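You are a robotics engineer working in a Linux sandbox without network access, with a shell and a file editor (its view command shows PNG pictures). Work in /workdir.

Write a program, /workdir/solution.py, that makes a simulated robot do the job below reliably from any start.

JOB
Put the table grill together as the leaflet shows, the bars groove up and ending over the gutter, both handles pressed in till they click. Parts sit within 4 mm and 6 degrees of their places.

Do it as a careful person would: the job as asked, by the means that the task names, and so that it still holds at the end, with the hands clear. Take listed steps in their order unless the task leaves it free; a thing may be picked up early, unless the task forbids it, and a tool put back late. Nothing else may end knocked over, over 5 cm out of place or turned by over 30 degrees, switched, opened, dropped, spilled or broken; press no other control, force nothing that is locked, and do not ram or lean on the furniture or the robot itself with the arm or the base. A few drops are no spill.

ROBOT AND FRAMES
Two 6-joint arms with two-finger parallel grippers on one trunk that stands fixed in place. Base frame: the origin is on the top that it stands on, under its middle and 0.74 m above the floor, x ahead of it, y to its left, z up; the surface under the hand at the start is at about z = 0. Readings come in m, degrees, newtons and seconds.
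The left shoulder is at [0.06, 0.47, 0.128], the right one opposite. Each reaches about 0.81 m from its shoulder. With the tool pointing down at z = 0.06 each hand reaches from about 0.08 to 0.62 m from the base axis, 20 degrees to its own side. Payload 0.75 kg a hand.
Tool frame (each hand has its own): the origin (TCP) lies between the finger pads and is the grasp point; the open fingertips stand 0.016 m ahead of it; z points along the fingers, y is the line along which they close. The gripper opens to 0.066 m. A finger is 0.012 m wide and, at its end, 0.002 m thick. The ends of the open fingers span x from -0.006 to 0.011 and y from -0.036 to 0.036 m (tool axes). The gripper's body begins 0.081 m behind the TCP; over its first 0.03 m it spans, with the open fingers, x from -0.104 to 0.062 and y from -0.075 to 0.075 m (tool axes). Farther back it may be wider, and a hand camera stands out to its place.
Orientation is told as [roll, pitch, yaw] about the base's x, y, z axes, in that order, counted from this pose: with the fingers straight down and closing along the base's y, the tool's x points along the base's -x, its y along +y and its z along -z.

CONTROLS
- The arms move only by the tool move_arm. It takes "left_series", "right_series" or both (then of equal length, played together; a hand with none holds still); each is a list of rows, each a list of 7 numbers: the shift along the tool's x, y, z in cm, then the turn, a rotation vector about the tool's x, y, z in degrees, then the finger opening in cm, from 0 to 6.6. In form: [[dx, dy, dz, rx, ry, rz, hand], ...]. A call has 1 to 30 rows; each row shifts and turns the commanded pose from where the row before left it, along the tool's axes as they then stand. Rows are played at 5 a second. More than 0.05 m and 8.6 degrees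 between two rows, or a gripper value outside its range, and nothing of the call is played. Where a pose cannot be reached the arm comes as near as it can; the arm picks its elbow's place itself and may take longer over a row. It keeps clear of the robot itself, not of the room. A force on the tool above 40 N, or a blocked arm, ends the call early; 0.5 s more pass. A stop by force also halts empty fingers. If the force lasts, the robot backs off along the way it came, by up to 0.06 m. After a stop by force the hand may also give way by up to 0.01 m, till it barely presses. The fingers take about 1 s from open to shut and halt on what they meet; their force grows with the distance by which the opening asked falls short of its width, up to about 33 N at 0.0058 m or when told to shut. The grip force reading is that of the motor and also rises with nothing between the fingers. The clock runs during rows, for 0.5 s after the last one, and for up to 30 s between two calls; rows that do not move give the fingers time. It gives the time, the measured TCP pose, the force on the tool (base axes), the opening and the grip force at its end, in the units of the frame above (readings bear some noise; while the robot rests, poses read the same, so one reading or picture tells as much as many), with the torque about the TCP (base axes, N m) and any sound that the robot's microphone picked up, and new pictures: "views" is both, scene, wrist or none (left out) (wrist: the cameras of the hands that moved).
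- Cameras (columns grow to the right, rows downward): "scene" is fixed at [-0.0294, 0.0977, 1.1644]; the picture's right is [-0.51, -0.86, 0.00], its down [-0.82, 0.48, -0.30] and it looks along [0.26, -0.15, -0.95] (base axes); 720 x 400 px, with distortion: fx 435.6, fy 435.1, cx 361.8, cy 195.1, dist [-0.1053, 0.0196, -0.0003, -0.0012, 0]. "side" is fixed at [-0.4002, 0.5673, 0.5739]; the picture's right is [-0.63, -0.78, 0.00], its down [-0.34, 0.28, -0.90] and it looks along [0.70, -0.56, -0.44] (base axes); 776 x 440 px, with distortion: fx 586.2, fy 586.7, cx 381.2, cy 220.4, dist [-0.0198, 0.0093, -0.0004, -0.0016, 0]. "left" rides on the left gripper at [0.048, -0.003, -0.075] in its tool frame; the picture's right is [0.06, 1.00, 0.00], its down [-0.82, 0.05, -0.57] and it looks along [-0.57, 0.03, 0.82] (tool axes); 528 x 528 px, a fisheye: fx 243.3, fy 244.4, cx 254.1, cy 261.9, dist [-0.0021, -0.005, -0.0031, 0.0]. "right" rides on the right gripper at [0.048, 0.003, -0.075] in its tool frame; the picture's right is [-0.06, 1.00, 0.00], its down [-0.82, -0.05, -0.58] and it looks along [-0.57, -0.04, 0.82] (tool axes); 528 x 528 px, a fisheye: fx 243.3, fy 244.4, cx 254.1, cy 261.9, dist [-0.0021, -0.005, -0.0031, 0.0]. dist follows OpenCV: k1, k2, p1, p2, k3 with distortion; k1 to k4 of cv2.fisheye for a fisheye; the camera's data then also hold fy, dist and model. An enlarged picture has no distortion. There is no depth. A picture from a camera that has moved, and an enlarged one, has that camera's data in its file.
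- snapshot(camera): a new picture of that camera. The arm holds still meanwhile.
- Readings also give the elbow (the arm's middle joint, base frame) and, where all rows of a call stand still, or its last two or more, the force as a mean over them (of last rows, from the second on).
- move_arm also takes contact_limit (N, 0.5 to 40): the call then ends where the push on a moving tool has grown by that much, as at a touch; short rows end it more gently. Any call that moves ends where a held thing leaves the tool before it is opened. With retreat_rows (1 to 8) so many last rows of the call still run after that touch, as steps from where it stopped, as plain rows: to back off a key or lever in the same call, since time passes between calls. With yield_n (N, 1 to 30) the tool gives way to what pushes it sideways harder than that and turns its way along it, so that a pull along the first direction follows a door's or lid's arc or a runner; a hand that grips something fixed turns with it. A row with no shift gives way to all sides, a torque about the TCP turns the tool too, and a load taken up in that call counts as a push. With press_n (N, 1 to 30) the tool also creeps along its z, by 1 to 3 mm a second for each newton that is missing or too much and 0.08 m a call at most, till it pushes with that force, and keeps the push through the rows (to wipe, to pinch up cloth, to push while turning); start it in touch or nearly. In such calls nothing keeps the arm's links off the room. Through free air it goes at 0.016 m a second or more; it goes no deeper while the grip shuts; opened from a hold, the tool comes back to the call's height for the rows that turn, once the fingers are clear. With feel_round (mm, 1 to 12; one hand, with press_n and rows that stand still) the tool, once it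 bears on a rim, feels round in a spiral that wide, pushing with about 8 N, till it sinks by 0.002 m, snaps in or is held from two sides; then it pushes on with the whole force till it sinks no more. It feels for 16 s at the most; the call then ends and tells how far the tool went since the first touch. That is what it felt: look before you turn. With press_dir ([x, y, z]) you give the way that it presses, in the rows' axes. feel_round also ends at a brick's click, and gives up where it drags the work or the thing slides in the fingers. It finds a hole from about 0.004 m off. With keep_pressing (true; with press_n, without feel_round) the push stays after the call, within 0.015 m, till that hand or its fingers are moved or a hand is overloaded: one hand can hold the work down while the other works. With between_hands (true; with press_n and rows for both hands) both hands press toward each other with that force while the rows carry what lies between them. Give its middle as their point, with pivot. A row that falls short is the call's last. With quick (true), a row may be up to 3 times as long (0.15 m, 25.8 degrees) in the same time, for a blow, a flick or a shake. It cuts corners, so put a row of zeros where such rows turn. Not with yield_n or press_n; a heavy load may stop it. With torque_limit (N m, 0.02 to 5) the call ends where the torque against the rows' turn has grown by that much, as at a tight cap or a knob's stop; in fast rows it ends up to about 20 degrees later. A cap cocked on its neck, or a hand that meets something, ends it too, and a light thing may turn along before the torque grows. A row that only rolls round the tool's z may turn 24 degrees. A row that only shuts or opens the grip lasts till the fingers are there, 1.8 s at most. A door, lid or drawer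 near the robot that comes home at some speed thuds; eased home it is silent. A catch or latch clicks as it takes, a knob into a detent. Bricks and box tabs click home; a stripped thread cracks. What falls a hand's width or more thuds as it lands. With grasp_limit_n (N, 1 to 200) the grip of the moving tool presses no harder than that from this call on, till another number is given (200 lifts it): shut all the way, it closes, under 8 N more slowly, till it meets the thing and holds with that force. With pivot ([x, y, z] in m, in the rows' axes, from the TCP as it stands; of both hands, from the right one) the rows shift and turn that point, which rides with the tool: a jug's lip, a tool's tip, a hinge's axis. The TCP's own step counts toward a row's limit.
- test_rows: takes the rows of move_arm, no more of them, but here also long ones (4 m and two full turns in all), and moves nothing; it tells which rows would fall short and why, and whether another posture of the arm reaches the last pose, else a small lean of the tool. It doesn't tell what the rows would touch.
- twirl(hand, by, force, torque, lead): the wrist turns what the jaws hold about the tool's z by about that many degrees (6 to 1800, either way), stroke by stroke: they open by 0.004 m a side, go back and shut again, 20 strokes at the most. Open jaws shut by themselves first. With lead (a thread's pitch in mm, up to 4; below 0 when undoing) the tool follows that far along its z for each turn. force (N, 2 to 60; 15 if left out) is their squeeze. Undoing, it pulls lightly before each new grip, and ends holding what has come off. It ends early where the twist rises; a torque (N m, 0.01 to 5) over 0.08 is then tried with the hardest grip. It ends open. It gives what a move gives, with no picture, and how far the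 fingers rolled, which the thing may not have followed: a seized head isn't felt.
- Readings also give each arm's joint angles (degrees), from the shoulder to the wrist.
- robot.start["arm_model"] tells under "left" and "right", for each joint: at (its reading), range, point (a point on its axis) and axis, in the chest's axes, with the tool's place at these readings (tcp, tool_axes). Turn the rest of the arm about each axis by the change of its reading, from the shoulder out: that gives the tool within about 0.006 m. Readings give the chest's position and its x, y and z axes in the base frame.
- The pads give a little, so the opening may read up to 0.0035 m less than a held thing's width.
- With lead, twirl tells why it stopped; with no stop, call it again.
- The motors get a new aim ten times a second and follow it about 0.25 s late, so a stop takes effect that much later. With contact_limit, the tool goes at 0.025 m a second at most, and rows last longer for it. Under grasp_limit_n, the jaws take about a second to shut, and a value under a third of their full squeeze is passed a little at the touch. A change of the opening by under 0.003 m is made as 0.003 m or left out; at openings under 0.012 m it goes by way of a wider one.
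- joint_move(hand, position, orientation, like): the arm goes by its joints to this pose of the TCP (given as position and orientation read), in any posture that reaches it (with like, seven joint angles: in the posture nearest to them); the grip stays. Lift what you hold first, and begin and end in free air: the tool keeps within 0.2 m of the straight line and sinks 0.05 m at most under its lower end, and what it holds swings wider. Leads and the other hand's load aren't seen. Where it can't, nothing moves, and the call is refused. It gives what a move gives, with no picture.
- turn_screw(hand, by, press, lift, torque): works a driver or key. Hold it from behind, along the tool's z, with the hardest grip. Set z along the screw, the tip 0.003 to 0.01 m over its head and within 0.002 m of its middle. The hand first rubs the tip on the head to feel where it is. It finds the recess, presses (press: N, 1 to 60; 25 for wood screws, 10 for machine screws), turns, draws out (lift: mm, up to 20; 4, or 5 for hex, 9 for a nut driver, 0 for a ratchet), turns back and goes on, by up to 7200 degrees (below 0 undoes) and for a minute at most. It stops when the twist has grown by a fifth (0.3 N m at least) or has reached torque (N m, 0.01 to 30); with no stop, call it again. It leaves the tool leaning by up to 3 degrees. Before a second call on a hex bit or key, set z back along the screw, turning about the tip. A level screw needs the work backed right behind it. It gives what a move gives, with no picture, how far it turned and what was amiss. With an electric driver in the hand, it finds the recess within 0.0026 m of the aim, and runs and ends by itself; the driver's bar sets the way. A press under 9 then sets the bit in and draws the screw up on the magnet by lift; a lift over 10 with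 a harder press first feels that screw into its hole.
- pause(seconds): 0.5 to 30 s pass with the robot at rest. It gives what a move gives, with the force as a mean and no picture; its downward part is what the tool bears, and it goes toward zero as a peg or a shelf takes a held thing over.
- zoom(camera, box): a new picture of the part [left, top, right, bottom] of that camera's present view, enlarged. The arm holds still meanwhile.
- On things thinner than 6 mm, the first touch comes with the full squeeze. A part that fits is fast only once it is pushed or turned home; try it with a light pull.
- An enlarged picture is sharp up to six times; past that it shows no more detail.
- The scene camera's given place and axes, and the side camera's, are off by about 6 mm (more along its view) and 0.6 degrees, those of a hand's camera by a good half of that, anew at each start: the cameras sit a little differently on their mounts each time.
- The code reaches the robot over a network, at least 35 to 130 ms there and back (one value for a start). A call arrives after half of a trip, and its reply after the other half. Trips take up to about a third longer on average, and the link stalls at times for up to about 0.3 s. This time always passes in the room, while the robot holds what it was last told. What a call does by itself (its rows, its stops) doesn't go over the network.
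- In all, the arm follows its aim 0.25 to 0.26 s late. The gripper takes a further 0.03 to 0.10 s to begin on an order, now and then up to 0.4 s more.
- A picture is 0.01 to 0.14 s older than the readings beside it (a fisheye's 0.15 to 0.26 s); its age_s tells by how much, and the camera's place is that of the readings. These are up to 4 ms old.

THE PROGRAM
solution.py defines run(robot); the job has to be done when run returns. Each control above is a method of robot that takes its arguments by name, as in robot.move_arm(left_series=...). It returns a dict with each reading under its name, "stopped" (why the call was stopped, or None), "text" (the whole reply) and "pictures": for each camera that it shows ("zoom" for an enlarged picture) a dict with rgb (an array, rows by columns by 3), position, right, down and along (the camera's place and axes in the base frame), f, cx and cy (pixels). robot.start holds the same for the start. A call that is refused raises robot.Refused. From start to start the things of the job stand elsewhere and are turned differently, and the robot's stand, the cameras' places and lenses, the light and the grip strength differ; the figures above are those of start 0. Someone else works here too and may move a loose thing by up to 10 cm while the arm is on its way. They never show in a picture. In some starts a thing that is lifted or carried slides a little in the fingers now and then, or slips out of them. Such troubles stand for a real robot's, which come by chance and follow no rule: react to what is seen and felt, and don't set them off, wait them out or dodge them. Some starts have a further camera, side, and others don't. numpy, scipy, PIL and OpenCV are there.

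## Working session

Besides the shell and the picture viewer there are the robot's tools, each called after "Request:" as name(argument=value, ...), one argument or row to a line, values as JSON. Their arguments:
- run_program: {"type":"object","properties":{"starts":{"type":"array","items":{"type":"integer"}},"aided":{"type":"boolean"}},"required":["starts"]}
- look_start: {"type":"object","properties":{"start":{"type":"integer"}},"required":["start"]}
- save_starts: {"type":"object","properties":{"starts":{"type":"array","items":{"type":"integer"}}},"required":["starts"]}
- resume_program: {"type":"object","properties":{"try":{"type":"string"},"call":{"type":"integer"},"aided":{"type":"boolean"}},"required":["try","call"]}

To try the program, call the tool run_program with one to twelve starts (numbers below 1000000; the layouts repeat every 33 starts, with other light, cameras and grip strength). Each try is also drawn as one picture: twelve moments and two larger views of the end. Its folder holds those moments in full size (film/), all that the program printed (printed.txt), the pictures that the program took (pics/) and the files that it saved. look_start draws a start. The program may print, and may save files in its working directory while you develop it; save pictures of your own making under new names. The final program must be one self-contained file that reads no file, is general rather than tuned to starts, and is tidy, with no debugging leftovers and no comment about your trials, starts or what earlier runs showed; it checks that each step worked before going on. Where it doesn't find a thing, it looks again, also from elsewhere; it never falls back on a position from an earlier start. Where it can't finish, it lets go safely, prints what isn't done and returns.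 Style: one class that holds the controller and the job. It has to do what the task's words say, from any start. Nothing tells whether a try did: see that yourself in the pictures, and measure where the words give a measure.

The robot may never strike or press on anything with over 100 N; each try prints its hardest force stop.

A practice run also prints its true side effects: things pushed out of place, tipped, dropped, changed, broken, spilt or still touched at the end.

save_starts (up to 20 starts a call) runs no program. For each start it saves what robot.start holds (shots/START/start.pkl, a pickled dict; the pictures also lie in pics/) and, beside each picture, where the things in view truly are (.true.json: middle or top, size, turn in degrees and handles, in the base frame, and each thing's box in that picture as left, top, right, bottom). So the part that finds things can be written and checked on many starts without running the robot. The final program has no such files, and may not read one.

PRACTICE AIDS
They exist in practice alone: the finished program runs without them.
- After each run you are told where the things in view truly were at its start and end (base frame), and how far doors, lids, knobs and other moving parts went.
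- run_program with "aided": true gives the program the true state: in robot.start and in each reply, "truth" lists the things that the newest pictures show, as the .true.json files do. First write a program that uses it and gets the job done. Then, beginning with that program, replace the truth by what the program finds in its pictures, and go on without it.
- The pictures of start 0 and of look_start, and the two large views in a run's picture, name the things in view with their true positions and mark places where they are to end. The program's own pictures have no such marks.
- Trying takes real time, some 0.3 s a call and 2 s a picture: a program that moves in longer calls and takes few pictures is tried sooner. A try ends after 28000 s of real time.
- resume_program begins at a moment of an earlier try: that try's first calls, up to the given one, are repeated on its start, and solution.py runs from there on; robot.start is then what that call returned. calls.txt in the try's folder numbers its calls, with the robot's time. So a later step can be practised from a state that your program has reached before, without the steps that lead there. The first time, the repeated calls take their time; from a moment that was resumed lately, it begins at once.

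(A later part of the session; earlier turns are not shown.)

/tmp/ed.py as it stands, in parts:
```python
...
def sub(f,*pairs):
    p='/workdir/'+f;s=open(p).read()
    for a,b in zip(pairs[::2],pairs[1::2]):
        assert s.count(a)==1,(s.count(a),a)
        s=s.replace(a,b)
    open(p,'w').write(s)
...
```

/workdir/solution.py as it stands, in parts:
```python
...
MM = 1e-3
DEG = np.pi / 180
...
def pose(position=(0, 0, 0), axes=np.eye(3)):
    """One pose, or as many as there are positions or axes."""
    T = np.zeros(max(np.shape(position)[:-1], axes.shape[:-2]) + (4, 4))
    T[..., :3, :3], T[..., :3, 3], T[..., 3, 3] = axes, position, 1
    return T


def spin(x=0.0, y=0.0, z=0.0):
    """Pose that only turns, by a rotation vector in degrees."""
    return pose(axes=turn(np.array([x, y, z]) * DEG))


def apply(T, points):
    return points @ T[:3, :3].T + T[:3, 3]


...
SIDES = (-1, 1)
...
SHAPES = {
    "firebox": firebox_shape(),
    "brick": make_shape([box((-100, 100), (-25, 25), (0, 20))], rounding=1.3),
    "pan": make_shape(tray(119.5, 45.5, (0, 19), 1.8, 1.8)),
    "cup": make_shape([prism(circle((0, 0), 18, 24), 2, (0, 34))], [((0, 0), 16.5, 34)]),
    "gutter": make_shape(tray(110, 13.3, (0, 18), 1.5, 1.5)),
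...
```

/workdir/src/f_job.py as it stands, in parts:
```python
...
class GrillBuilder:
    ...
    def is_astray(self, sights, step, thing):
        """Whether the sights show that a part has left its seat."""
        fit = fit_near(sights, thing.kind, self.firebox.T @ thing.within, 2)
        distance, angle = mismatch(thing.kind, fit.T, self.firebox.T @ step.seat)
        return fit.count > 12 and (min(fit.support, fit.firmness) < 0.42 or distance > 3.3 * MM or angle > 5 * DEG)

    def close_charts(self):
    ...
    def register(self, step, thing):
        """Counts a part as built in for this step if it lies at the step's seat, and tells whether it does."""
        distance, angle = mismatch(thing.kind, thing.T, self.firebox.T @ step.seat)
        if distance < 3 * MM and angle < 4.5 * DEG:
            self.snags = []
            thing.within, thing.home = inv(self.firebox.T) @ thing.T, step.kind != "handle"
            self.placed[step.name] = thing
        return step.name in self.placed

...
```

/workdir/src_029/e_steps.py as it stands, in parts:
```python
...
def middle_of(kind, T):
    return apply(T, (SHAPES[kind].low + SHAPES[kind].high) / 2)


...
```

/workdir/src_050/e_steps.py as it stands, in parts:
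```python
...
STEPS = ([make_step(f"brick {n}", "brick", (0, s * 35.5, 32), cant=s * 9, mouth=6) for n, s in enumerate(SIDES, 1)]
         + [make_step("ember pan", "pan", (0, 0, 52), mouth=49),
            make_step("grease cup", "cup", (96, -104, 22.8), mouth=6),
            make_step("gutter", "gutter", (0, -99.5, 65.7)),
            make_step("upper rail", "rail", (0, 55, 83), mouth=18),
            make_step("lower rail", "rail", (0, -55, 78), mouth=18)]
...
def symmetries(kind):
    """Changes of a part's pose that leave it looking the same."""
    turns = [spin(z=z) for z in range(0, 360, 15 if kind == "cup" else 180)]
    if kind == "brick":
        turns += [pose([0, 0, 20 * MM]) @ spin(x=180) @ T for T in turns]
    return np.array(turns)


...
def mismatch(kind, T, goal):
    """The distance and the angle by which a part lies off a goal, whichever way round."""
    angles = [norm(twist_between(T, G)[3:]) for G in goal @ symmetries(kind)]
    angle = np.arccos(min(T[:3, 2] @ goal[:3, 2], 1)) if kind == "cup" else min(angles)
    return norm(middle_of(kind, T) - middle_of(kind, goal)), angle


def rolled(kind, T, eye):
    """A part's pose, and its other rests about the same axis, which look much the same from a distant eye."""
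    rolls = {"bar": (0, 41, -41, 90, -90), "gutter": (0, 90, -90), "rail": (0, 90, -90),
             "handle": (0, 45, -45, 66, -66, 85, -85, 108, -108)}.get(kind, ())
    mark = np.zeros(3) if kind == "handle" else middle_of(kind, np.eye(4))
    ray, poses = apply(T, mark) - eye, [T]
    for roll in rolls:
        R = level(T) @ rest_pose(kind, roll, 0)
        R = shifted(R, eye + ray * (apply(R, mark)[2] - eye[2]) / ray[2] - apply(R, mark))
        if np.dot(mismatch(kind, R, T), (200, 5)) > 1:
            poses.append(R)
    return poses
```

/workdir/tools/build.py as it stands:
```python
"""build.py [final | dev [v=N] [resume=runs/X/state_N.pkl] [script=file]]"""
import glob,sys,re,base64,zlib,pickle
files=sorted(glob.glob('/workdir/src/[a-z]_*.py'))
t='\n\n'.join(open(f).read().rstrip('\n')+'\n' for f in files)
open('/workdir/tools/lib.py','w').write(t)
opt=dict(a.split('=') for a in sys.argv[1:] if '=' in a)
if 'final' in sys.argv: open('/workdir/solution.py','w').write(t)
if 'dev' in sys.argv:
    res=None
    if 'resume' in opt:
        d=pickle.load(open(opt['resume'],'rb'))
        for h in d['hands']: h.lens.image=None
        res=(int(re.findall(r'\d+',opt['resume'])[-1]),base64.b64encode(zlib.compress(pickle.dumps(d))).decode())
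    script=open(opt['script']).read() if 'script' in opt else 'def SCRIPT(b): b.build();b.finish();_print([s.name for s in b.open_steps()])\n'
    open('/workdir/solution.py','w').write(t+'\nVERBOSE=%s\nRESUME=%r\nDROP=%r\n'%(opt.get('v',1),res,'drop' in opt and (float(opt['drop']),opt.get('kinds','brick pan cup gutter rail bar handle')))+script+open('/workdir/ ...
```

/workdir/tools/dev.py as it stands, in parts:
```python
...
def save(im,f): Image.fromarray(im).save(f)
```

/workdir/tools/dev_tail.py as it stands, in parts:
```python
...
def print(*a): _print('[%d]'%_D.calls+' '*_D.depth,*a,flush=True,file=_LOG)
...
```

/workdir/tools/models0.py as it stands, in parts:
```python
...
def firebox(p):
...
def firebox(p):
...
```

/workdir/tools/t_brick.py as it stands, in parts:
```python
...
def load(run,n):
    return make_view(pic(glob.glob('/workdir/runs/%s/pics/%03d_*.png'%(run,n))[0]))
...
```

```bash
cd /workdir; cat tools/dev_tail.py | cut -c1-220 | head -120; grep -h -i "brick" runs/045_start138/dev.txt | head -20 | cut -c1-220
```

```text
# ================= dev hooks (never in the final file)
import pickle, time, traceback, sys, os, base64, zlib
np.set_printoptions(precision=1, suppress=True, linewidth=220)
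_D = Record(calls=0, t0=time.time(), b=None, n=0, truth=[], sim=0, depth=0, log=[], moves=[])
_KIND={'grill firebox':'firebox','fire brick':'brick','ember pan':'pan','grease cup':'cup','grease gutter':'gutter','notched rail':'rail','grooved grill bar':'bar','wooden grill handle':'handle'}
_NAME={id(v):k for k,v in SHAPES.items()}
_NAME.update({id(FINGER):'FINGER',id(PALM):'PALM',id(LINK):'LINK'});_D.dump=[];_D.pics=[]
_mv=make_view
def make_view(p):
    v=_mv(p);v.number=len(_D.pics);q=dict(p);q['rgb']=cv2.imencode('.jpg',np.asarray(p['rgb'])[...,::-1],[1,95])[1];_D.pics.append(q);return v
_print=print
_LOG=open('dev.txt','w')
def print(*a): _print('[%d]'%_D.calls+' '*_D.depth,*a,flush=True,file=_LOG)
class _Spy:
    def __init__(s,r): s.r=r;s.start=r.start;s.Refused=r.Refused
    def __getattr__(s,name):
        f=getattr(s.r,name)
        def g(**kw):
            r=f(**kw);_D.calls+=1;_D.sim=r.get('time',_D.sim);_D.last=r if 'left_ft_force' in r else getattr(_D,'last',0)
            if name=='move_arm': _D.moves.append((kw,{k:v for k,v in r.items() if k not in('pictures','truth')},[(h.load and h.load.kind) for h in _D.b.hands]))
            if r.get('truth'): _D.truth=r['truth']
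            odd=[l for l in r['text'].split('\n') if not l.startswith(('time','left','right','chest','stops so far')) and name in('move_arm','pause')]
            if odd: print('  TEXT',odd)
            return r
        return g
def _draw(sight,shape,T):
    v=sight.view;im=np.ascontiguousarray((255*np.clip((v.image-16)/255.,0,1)**.65).astype(np.uint8))
    mid,half=seen_pieces(sight,shape,T);M=inv(sight.camera)
    for p,q in zip(project(v,apply(M,mid-.4*half)),project(v,apply(M,mid+.4*half))):
        cv2.line(im,tuple(np.round(p*16).astype(int)),tuple(np.round(q*16).astype(int)),(0,255,0),1,cv2.LINE_AA,4)
    return cv2.resize(im,(528,528)) if im.shape[:2]!=(528,528) else im
_fit=fit_pose
def fit_pose(sights,shape,T,cov,tries=48):
    r=_fit(sights,shape,T,cov,tries);who={'refit.<locals>.fitted':'refit','weigh_up.<locals>.fitted':'weigh'}.get(sys._getframe(1).f_code.co_qualname[13:],sys._getframe(1).f_code.co_name);k=_NAME.get(id(shape))
    if who in('judge',): return r
    if who=='fit_near': who=sys._getframe(2).f_code.co_name
    tw=twist_between(T,r.T);s=''
    fr=sys._getframe(1).f_locals;h=fr.get('hand') if who=='anchor' else None
    _D.dump.append(dict(who=who,call=_D.calls,kind=k,T=T,cov=cov,tries=tries,out=r.T,support=r.support,count=r.count,truth=_D.truth,
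        hand=h and (h.name,h.q-h.offsets,h.load and h.load.kind,h.lag),
        sights=[(x.view.number,x.camera,x.doubt,[(_NAME[id(a)],b) for a,b in x.blockers]) for x in sights]))
    if k in _KIND.values() and _D.truth:
        c=[np.array(t['centre'])-middle_of(k,r.T) for t in _D.truth if _KIND.get(t['name'])==k]
        if c: s='truth-fit %s'%(min(c,key=norm)*1000)
    line='fit %s/%s n=%d sup %.2f/%s firm %.2f cnt %d d %s %s %s'%(who,k,len(sights),r.support,'/'.join('%.2f'%e for e in r.each),r.firmness,r.count,tw[:3]*1000,tw[3:]/DEG,s)
    if who=='anchor':
        if VERBOSE>3 or (r.count>60 and min(r.support,r.firmness)<.45 and VERBOSE): print(' ',line)
        return r
    if who in('inspect','is_astray') and VERBOSE<4 and (tries<48 or min(r.support,r.firmness)>.5 and norm(tw[:3])<.0025): return r
    if who=='is_astray': print(' ',line);return r
    if who=='inspect': return r
    _D.log.append((line,sights,shape,r.T,r.support,r))
    return r
def _flush():
    if not _D.log: return
    n=max(len(l[1]) for l in _D.log);last=[l for l in _D.log if len(l[1])==n]
    line,sights,shape,T,_,_=max(last,key=lambda l:conviction(l[5]))
    if VERBOSE>3:
        for l in last: print(' ',l[0])
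    else: print(' ',line,' others',sorted([round(float(l[4]),2) for l in last])[::-1][:6] if len(last)>1 else '')
    cv2.imwrite('o%04d_%s.jpg'%(_D.calls,line.split()[1].replace('/','_')),np.hstack([_draw(s,shape,T) for s in sights[-3:]])[...,::-1]);_D.log=[]
def _wrap(name,show=None):
    f=getattr(GrillBuilder,name,None)
    if not f: return
    def g(self,*a,**kw):
        _flush()
        tag=' '.join(getattr(x,'name',None) or getattr(x,'kind','') for x in a if isinstance(x,Record))
        if show is None: print(name,tag);_D.depth+=1
        try: r=f(self,*a,**kw)
        except Trouble as e:
            _flush()
            if not hasattr(e,'told'): e.told=1;print('TROUBLE',e,_miss2(self,*a) if name=='settle' else '',[x.name for x in traceback.extract_tb(sys.exc_info()[2]) if x.name!='g'])
            raise
        finally:
            if show is None: _D.depth-=1
        _flush()
        if show: s=show(self,r,*a);s and print(name,tag,s)
        return r
    setattr(GrillBuilder,name,g)
def _state(b):
    d={k:v for k,v in vars(b).items() if k!='robot' and not callable(v)}
    d['furniture']=None;d['first_views']=[];d['cameras']=collections.deque(maxlen=30)
    for h in d['hands']: h.lens.image=None
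    return pickle.dumps(d)
def _miss(s,r,h,T,*a):
    t=twist_between(T,s.tool(h));return VERBOSE>3 and '%s %s lag %s F %s'%(t[:3]*1000,t[3:]/DEG,h.lag/DEG,np.array(_D.last[h.name+'_ft_force']))
def _miss2(s,h,T,*a):
    t=twist_between(T,s.tool(h));return '%s %s lag %s F %s q %s'%(t[:3]*1000,t[3:]/DEG,h.lag/DEG,h.force,h.q/DEG)
def _plan(s,p,thing,*a):
    G=grasps_of(thing.kind).T[p.grasp];return '%s cost %.1f at %s z %s'%(p.hand.name,p.cost,G[:3,3]*1000,np.round(G[:3,2],1))
def _saved(s,r,*a):
    open('state_%04d.pkl'%_D.calls,'wb').write(_state(s));return 'saved t=%.0f real %.0f'%(_D.sim,time.time()-_D.t0)
def _within(s,r,step,thing):
    t=min((twist_between(step.seat@S,inv(s.firebox.T)@thing.T) for S in symmetries(step.kind)),key=lambda t:norm(t[3:]));return 'off seat %s %s'%(t[:3]*1000,t[3:]/DEG)
for _n in('pick','hand_over','install','put_down','take_stock','press_home','seek','nudge','check_grill','finish'): _wrap(_n)
for _n in('inspect','weigh_up','reach_for','stands_in_holes'): _wrap(_n,lambda *a:'')
_wrap('register',lambda s,r,st,t:r and sys._getframe(2).f_code.co_name!='verify' and 'READOPTED');_wrap('settle',_miss);_wrap('plan_pick',_plan);_wrap('verify',_within)
_wrap('sink',lambda s,r,h,T:'%.1f'%(r*1000));_wrap('close_on',lambda s,r,h,*a:'gap %.1f'%(h.gap*1000))
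_wrap('calibrate',lambda s,r:'%s t=%d'%([(h.offsets/DEG) for h in s.hands],_D.sim))
_wrap('take_stock',lambda s,r,*a:' '.join('%s:%.2f%s'%(t.kind[:3],t.score,'!'*(t.merit>10)) for t in s.things if hasattr(t,'score') and (t.score<.55 or t.merit>10) and not among(t,s.placed.values()))+' n=%d '%len(s.thing
_wrap('build_in',_saved)
_play=GrillBuilder.play
def _play2(s,h,path,**kw):
    fr=sys._getframe(1)
    while fr and fr.f_code.co_name not in('lower','press_home'): fr=fr.f_back
    q0,l0=h.q.copy(),h.lag.copy()
    try: return _play(s,h,path,**kw)
    finally:
        if fr and 'T' in fr.f_locals:
            T=fr.f_locals['T'];A=s.firebox.T[:3,:3].T;t=twist_between(T,s.tool(h))
            want=twist_between(T,s.tool(h,path[-1])) if len(path) else t*0
            m='%s want %s at %s %s F %s'%(''.join(k[0] for k in kw),A@want[:3]*1000,A@t[:3]*1000,A@t[3:]/DEG,A@_D.last[h.name+'_ft_force'])
            if VERBOSE>3 and len(path): m+=' ask %s got %s lag %s'%((path[-1]-q0)/DEG,(h.q-q0)/DEG,h.lag/DEG)
            if VERBOSE>2 or kw.get('press_n') or (VERBOSE>1 and sys._getframe(3).f_code.co_name=='sink'): print(' ',m)
GrillBuilder.play=_play2
_bd=GrillBuilder.bear_down
def _bd2(s,h,f):
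    T=sys._getframe(1).f_locals['T'];_bd(s,h,f);A=s.firebox.T[:3,:3].T;t=twist_between(T,s.tool(h))
[51] pick brick 1
[55]    fit refit/brick n=2 sup 0.81/0.79/0.81 firm 0.78 cnt 147 d [-0.7 -1.9  0.3] [-6.1 -0.  -0.3]   others 
[55]  plan_pick brick brick 1 right cost 13.2 at [10.  0. 23.] z [ 0. -0. -1.]
[59]    fit reach_for/brick n=1 sup 0.95/0.92 firm 0.88 cnt 49 d [-0.2 -0.6 -0.2] [-0.   0.1 -0.1]   others 
[63]  close_on right brick gap 49.6
[71]    fit weigh/brick n=2 sup 0.83/0.81/0.82 firm 0.81 cnt 100 d [ 0.8 -0.9  0.2] [-0.5 -0.3  0.2]   others [0.83, 0.83]
[75]    fit reach_for/brick n=1 sup 0.90/0.87 firm 0.81 cnt 49 d [ 0.7 -0.8 -0.3] [0.2 0.1 0.3]   others 
[77]  close_on left brick gap 49.6
[80] install left brick 1
[89]    fit weigh/brick n=2 sup 0.89/0.87/0.87 firm 0.87 cnt 106 d [-0.2 -0.5 -1.7] [-1.   0.6  0.3]   others [0.89, 0.89]
[104]    fit seen_at_seat/brick n=2 sup 0.99/0.96/0.94 firm 0.94 cnt 75 d [ 0.7 -0.8 -1. ] [ 0.2 -0.8  0. ]   others 
[104]  verify brick 1 brick off seat [ 0.9  0.7 -1. ] [0.8 0.2 0. ]
[104] build_in brick 1 saved t=221 real 326
[105] pick brick 2
[111]    fit refit/brick n=2 sup 0.82/0.82/0.80 firm 0.69 cnt 150 d [-0.7  0.6 -0.5] [0.7 0.4 0.4]   others 
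[111]  plan_pick brick brick 2 right cost 14.9 at [-14.    0.   23.9] z [ 0.5 -0.  -0.9]
[114]    fit reach_for/brick n=1 sup 0.95/0.92 firm 0.88 cnt 50 d [ 0.3 -0.4 -0.4] [-0.1 -0.3 -0. ]   others 
[116]  close_on right brick gap 49.6
[124]    fit weigh/brick n=2 sup 0.87/0.83/0.87 firm 0.80 cnt 108 d [-0.1 -1.4 -1.5] [-0.3  0.1 -0.4]   others [0.87, 0.87]
[127]    fit reach_for/brick n=1 sup 0.85/0.83 firm 0.78 cnt 49 d [ 0.4 -0.7  0.2] [0.3 0.1 0. ]   others 
```

```bash
cd /workdir && python3 - <<'E'
import glob,re,numpy as np
np.set_printoptions(precision=1,suppress=True,linewidth=200)
R=[];A=[]
for f in sorted(glob.glob('runs/0[34]*/dev.txt')):
    if f[5:8]<'034': continue
    t=open(f).read()
    for m in re.finditer(r'verify brick \d brick off seat \[(.*?)\] \[(.*?)\]',t):
        R.append((f[5:-8],*map(float,m[1].split()),*map(float,m[2].split())))
    for m in re.finditer(r'fit is_astray/brick.*? d \[(.*?)\] \[(.*?)\]',t):
        A.append((f[5:-8],m[0]))
    for m in re.finditer(r'TROUBLE the (brick|pan) does not (sit|go).*',t): print(f,m[0][:60])
v=np.array([r[1:] for r in R]);print(len(v),'mean',v.mean(0),'sd',v.std(0),'max',v.max(0),'min',v.min(0))
rise=v[:,2]+100*np.abs(np.radians(v[:,4]));print(np.sort(rise)[-15:], np.sort(np.abs(v[:,4]))[-15:])
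for k in np.argsort(rise)[-6:]: print(R[k])
print(len(A));[print(a) for a in A[:12]]
E
```

```text
runs/034_start16/dev.txt TROUBLE the brick does not sit right  ['verify']
runs/034_start19/dev.txt TROUBLE the brick does not sit right  ['verify']
runs/039_start35/dev.txt TROUBLE the brick does not sit right  ['verify']
runs/039_start42/dev.txt TROUBLE the brick does not sit right  ['verify']
runs/039_start45/dev.txt TROUBLE the brick does not sit right  ['verify']
runs/041_start100/dev.txt TROUBLE the brick does not sit right  ['verify']
runs/041_start106/dev.txt TROUBLE the brick does not sit right  ['verify']
runs/042_start20/dev.txt TROUBLE the brick does not sit right  ['verify']
runs/042_start23/dev.txt TROUBLE the brick does not sit right  ['verify']
runs/042_start24/dev.txt TROUBLE the brick does not sit right  ['verify']
runs/042_start25/dev.txt TROUBLE the brick does not sit right  ['verify']
runs/045_start147/dev.txt TROUBLE the brick does not sit right  ['verify']
137 mean [ 0.  -0.1 -0.4  0.1 -0.   0. ] sd [1.  0.6 0.3 0.9 0.2 0.1] max [1.6 1.4 0.5 2.7 0.7 0.5] min [-2.  -1.1 -1.3 -2.4 -0.4 -0.4]
[0.2 0.2 0.2 0.2 0.2 0.3 0.3 0.3 0.4 0.4 0.4 0.5 0.5 0.5 1.2] [0.3 0.3 0.3 0.3 0.3 0.3 0.4 0.4 0.4 0.4 0.4 0.4 0.5 0.6 0.7]
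('039_start35', -1.1, -0.4, -0.1, 1.3, -0.3, -0.1)
('045_start145', 0.5, -0.8, 0.1, -1.6, -0.2, 0.3)
('045_start151', -0.3, -0.3, 0.3, 0.7, 0.1, -0.0)
('042_start20', 0.4, 0.4, 0.2, 1.8, -0.2, 0.1)
('042_start30', -1.7, 1.0, 0.2, -0.4, -0.2, 0.0)
('045_start136', 0.0, 1.0, 0.5, 2.0, 0.4, -0.4)
1
('042_start22', 'fit is_astray/brick n=2 sup 0.88/0.91/0.82 firm 0.78 cnt 125 d [ 1.2 -0.4  2.2] [-0.3 -3.1  0.3]')
```

```bash
cd /workdir && python3 - <<'E'
import glob,re,numpy as np,collections
np.set_printoptions(precision=1,suppress=True,linewidth=200)
R=collections.defaultdict(list)
H=dict(brick=100,pan=119.5,cup=18,gutter=110,rail=121,bar=95,handle=40)
for f in sorted(glob.glob('runs/0[34]*/dev.txt')):
    if f[5:8]<'034': continue
    t=open(f).read()
    for m in re.finditer(r'verify .* (\w+) off seat \[(.*?)\] \[(.*?)\]',t):
        R[m[1]].append((f[5:-8],*map(float,m[2].split()),*map(float,m[3].split())))
    for m in re.finditer(r'(fit seen_at_seat/brick.*)\n.*TROUBLE the (brick) does not sit',t): print(f[5:-8],m[1][18:120])
for k,r in R.items():
    v=np.array([x[1:] for x in r]);pitch=v[:,3] if k in('bar','handle') else v[:,4]
    rise=v[:,2]+H[k]*np.abs(np.radians(pitch));print(k,len(v),'mean %.1f'%rise.mean(),np.sort(rise)[-10:],[r[i][0] for i in np.argsort(rise)[-3:]])
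E
```

```text
034_start16 rick n=2 sup 0.92/0.86/0.94 firm 0.81 cnt 115 d [0.4 3.1 2.2] [ 1.3 -1.1 -0.1] truth-fit [2.9 3.2 0.9]
034_start19 rick n=2 sup 0.97/0.94/0.94 firm 0.90 cnt 94 d [-0.2  3.2  2.6] [ 1.8 -1.2 -0.1] truth-fit [ 2.  -3.1 
039_start35 rick n=2 sup 0.98/0.91/0.95 firm 0.90 cnt 67 d [-1.3 -5.2 -0.3] [ 0.1 -0.2 -0.1] truth-fit [-2.5  0.3 
039_start42 rick n=2 sup 0.93/0.86/0.95 firm 0.84 cnt 96 d [0.5 1.2 3.6] [-7.8  1.  -0.5] truth-fit [ 1.4 -0.4 -0.
039_start45 rick n=2 sup 0.94/0.88/0.93 firm 0.85 cnt 91 d [2.9 0.5 2.2] [-1.1 -1.7 -0.1] truth-fit [-4.   0.8  0.
041_start100 rick n=2 sup 0.83/0.88/0.77 firm 0.76 cnt 124 d [3.1 0.3 2.1] [-0.9 -1.7  0.1] truth-fit [ 7.3 -1.   0
041_start106 rick n=2 sup 0.90/0.86/0.91 firm 0.75 cnt 95 d [2.8 7.6 1.9] [ 2.4 -0.7 -1.3] truth-fit [3.6 1.6 0.2] 
042_start20 rick n=2 sup 0.97/0.92/0.93 firm 0.86 cnt 70 d [-3.9 -1.3  2.5] [-1.5  1.5  0.8]   others 
042_start23 rick n=2 sup 0.70/0.53/0.84 firm 0.62 cnt 97 d [ 3.1  0.8 -4.7] [-0.8 -2.3  0.3]   others [0.7, 0.68, 
042_start24 rick n=2 sup 0.94/0.89/0.95 firm 0.89 cnt 123 d [-0.3  4.   2.1] [ 1.   1.7 -0.1]   others 
042_start25 rick n=2 sup 0.95/0.92/0.94 firm 0.88 cnt 115 d [-1.   6.7  2.4] [ 1.5  1.5 -0. ]   others 
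045_start147 rick n=2 sup 0.93/0.87/0.93 firm 0.88 cnt 115 d [-0.8  4.2  2.1] [ 1.2  1.9 -0.3]   others 
brick 137 mean -0.1 [0.3 0.3 0.3 0.4 0.4 0.4 0.5 0.5 0.5 1.2] ['042_start20', '042_start30', '045_start136']
pan 68 mean 0.7 [1.2 1.3 1.3 1.3 1.3 1.4 1.4 1.5 1.8 2.1] ['042_start20', '045_start151', '039_start35']
cup 76 mean -0.1 [0.5 0.5 0.6 0.6 0.7 0.7 0.8 0.8 0.9 1.1] ['041_start108', '041_start66', '040_start80']
gutter 66 mean -0.0 [0.8 0.8 0.8 0.8 0.9 1.  1.  1.1 1.2 1.5] ['042_start20', '045_start139', '041_start108']
rail 134 mean 0.5 [1.3 1.3 1.3 1.4 1.4 1.5 1.5 1.6 1.8 5.8] ['045_start155', '041_start107', '034_start2']
bar 394 mean 0.5 [1.4 1.5 1.5 1.6 1.6 1.7 1.7 1.9 1.9 2.3] ['034_start17', '039_start40', '034_start17']
handle 131 mean 1.1 [1.8 1.8 1.9 1.9 1.9 1.9 2.1 2.1 2.2 2.4] ['041_start106', '042_start24', '045_start155']
```

```bash
cd /workdir && export OMP_NUM_THREADS=1 && grep -n "def middle_of" -A4 src/*.py && python3 - <<'E'
import sys; sys.path.insert(0,'tools')
from ed import sub
sub('src/e_steps.py','''def rolled(kind, T, eye):
''','''def misfit(kind, T, seat):
    """How badly a part sits: above 1 where it is shifted or turned too far, or where one end is propped up."""
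    ends = middle_of(kind, np.eye(4)) + np.outer(SIDES, [SHAPES[kind].high[0], 0, 0])
    rise = (np.sort(apply(T, ends)[:, 2]) - np.sort(apply(seat, ends)[:, 2])).max()
    distance, angle = mismatch(kind, T, seat)
    return max(distance / (3 * MM), angle / (4.5 * DEG), rise / (3.3 * MM))


def rolled(kind, T, eye):
''')
sub('src/f_job.py','''        distance, angle = mismatch(thing.kind, fit.T, self.firebox.T @ step.seat)
        return fit.count > 12 and (min(fit.support, fit.firmness) < 0.42 or distance > 3.3 * MM or angle > 5 * DEG)
''','''        off_seat = misfit(thing.kind, fit.T, self.firebox.T @ step.seat) > 1.1
        return fit.count > 12 and (off_seat or min(fit.support, fit.firmness) < 0.42)
''')
sub('src/f_job.py','''        distance, angle = mismatch(thing.kind, thing.T, self.firebox.T @ step.seat)
        if distance < 3 * MM and angle < 4.5 * DEG:
''','''        if misfit(thing.kind, thing.T, self.firebox.T @ step.seat) < 1:
''')
E
python3 tools/build.py final && python3 tools/lint.py && cat > /tmp/t.py <<'E'
import sys;sys.path.insert(0,'/workdir')
from solution import *
FB=pose([.3,.1,0])@spin(z=-91)
for s in STEPS: print(s.name,[round(max(misfit(s.kind,FB@s.seat@S,FB@s.seat) for S in symmetries(s.kind)),3)],round(misfit(s.kind,FB@s.seat@pose([0,0,.002])@spin(y=1.5),FB@s.seat),2),end='; ')
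s=STEPS[0];print('\n187:',misfit('brick',FB@s.seat@pose([-.0012,.0004,.0025])@spin(y=1.5),FB@s.seat))
E
python3 /tmp/t.py; (timeout 300 python3 tools/mock.py 22 | tail -1) & (timeout 300 python3 tools/mock.py 7 | tail -1); wait
```

```text
src/d_find.py:324:def middle_of(kind, T):
src/d_find.py-325-    return apply(T, (SHAPES[kind].low + SHAPES[kind].high) / 2)
src/d_find.py-326-
src/d_find.py-327-
src/d_find.py-328-def alike(one, other, distance=0.014):
unread attrs set()
unused globals []
2273 lines; over 120: 0 over 125: 0 max 120
no docstring: []
brick 1 [np.float64(0.0)] 1.4; brick 2 [np.float64(0.0)] 1.4; ember pan [np.float64(0.0)] 1.55; grease cup [np.float64(0.0)] 0.75; gutter [np.float64(0.0)] 1.48; upper rail [np.float64(0.0)] 1.56; lower rail [np.float64(0.0)] 1.56; bar 1 [np.float64(0.0)] 1.36; bar 2 [np.float64(0.0)] 1.36; bar 3 [np.float64(0.0)] 1.36; bar 4 [np.float64(0.0)] 1.36; bar 5 [np.float64(0.0)] 1.36; bar 6 [np.float64(0.0)] 1.36; handle 1 [np.float64(0.0)] 0.93; handle 2 [np.float64(0.0)] 0.93; 
187: 1.5497782062251162
7: 31s calls 451 rows 4214 | b1 r>12; b2 r>12; pan r>8; h2 r>6
22: 37s calls 446 rows 4144 | b4 l>32; b5 l>11; b6 l>14
```

```bash
cd /workdir && python3 - <<'E'
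from PIL import Image, ImageDraw
import os
d='runs/050_start174/pics/'
fs=sorted([f for f in os.listdir(d) if f.endswith('png')],key=lambda f:int(f.split('_')[0]))
print([f for f in fs if 55<=int(f.split('_')[0])<=125])
E
grep -n -i "stop" runs/050_start174/calls.txt | head; awk '$2>110 && $2<200' runs/050_start174/calls.txt | awk '{printf "%s:%s:%s ", $1,$2,substr($4,1,4)}' | fold -w 200
```

```text
['056_right.png', '058_right.png', '061_right.png', '065_right.png', '067_right.png', '068_zoom.png', '071_right.png', '078_right.png', '080_right.png', '081_zoom.png', '085_right.png', '096_left.png', '097_zoom.png', '098_right.png', '111_left.png', '112_zoom.png', '113_right.png', '118_right.png', '120_right.png', '124_left.png']
48:113.0:move 49:113.0:snap 50:118.3:move 51:122.3:move 52:122.4:snap 53:125.8:move 54:125.9:snap 55:126.0:zoom 56:129.5:move 57:129.6:snap 58:131.4:move 59:132.2:move 60:134.5:move 61:137.3:move 62:1
40.7:move 63:140.8:snap 64:143.6:move 65:143.7:snap 66:143.9:zoom 67:149.3:move 68:153.5:move 69:153.6:snap 70:155.4:move 71:156.2:move 72:157.0:move 73:159.2:move 74:161.3:move 75:163.9:move 76:168.2
:move 77:172.5:move 78:172.6:snap 79:172.8:zoom 80:172.9:snap 81:174.6:move 82:177.2:move 83:178.0:move 84:178.8:move 85:179.6:move 86:181.4:move 87:183.2:move 88:184.0:move 89:185.2:move 90:188.0:mov
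e 91:188.1:snap 92:188.3:zoom 93:188.4:snap 94:192.8:move 95:197.9:move 96:199.1:move 97:199.2:snap 
```

```bash
cd /workdir && python3 - <<'E'
from PIL import Image, ImageDraw
import json
d='runs/050_start174/pics/'
fs=['065_right.png','067_right.png','071_right.png','078_right.png','080_right.png','085_right.png']
W=Image.new('RGB',(3*420,2*420))
for i,f in enumerate(fs):
    im=Image.open(d+f).convert('RGB').resize((420,420));ImageDraw.Draw(im).text((4,4),f+' %s'%json.load(open(d+f[:-4]+'.json'))['position'],fill='yellow');W.paste(im,(i%3*420,i//3*420))
W.save('/tmp/m174.png')
E
```

```text
(no output)
```

View /tmp/m174.png

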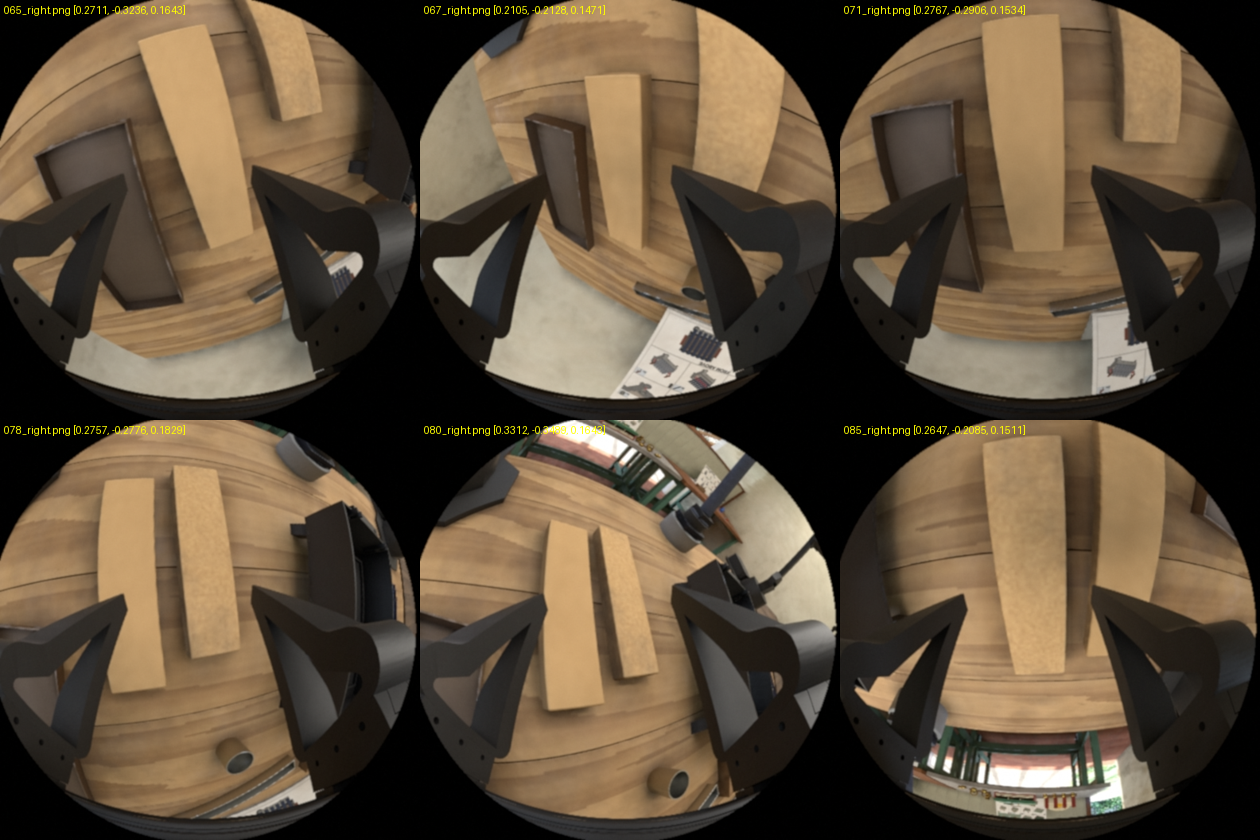

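```bash
cd /workdir && python3 tools/build.py final && cp solution.py tools/final_051.py && rm -rf src_051 && cp -r src src_051
```

```text
(no output)
```

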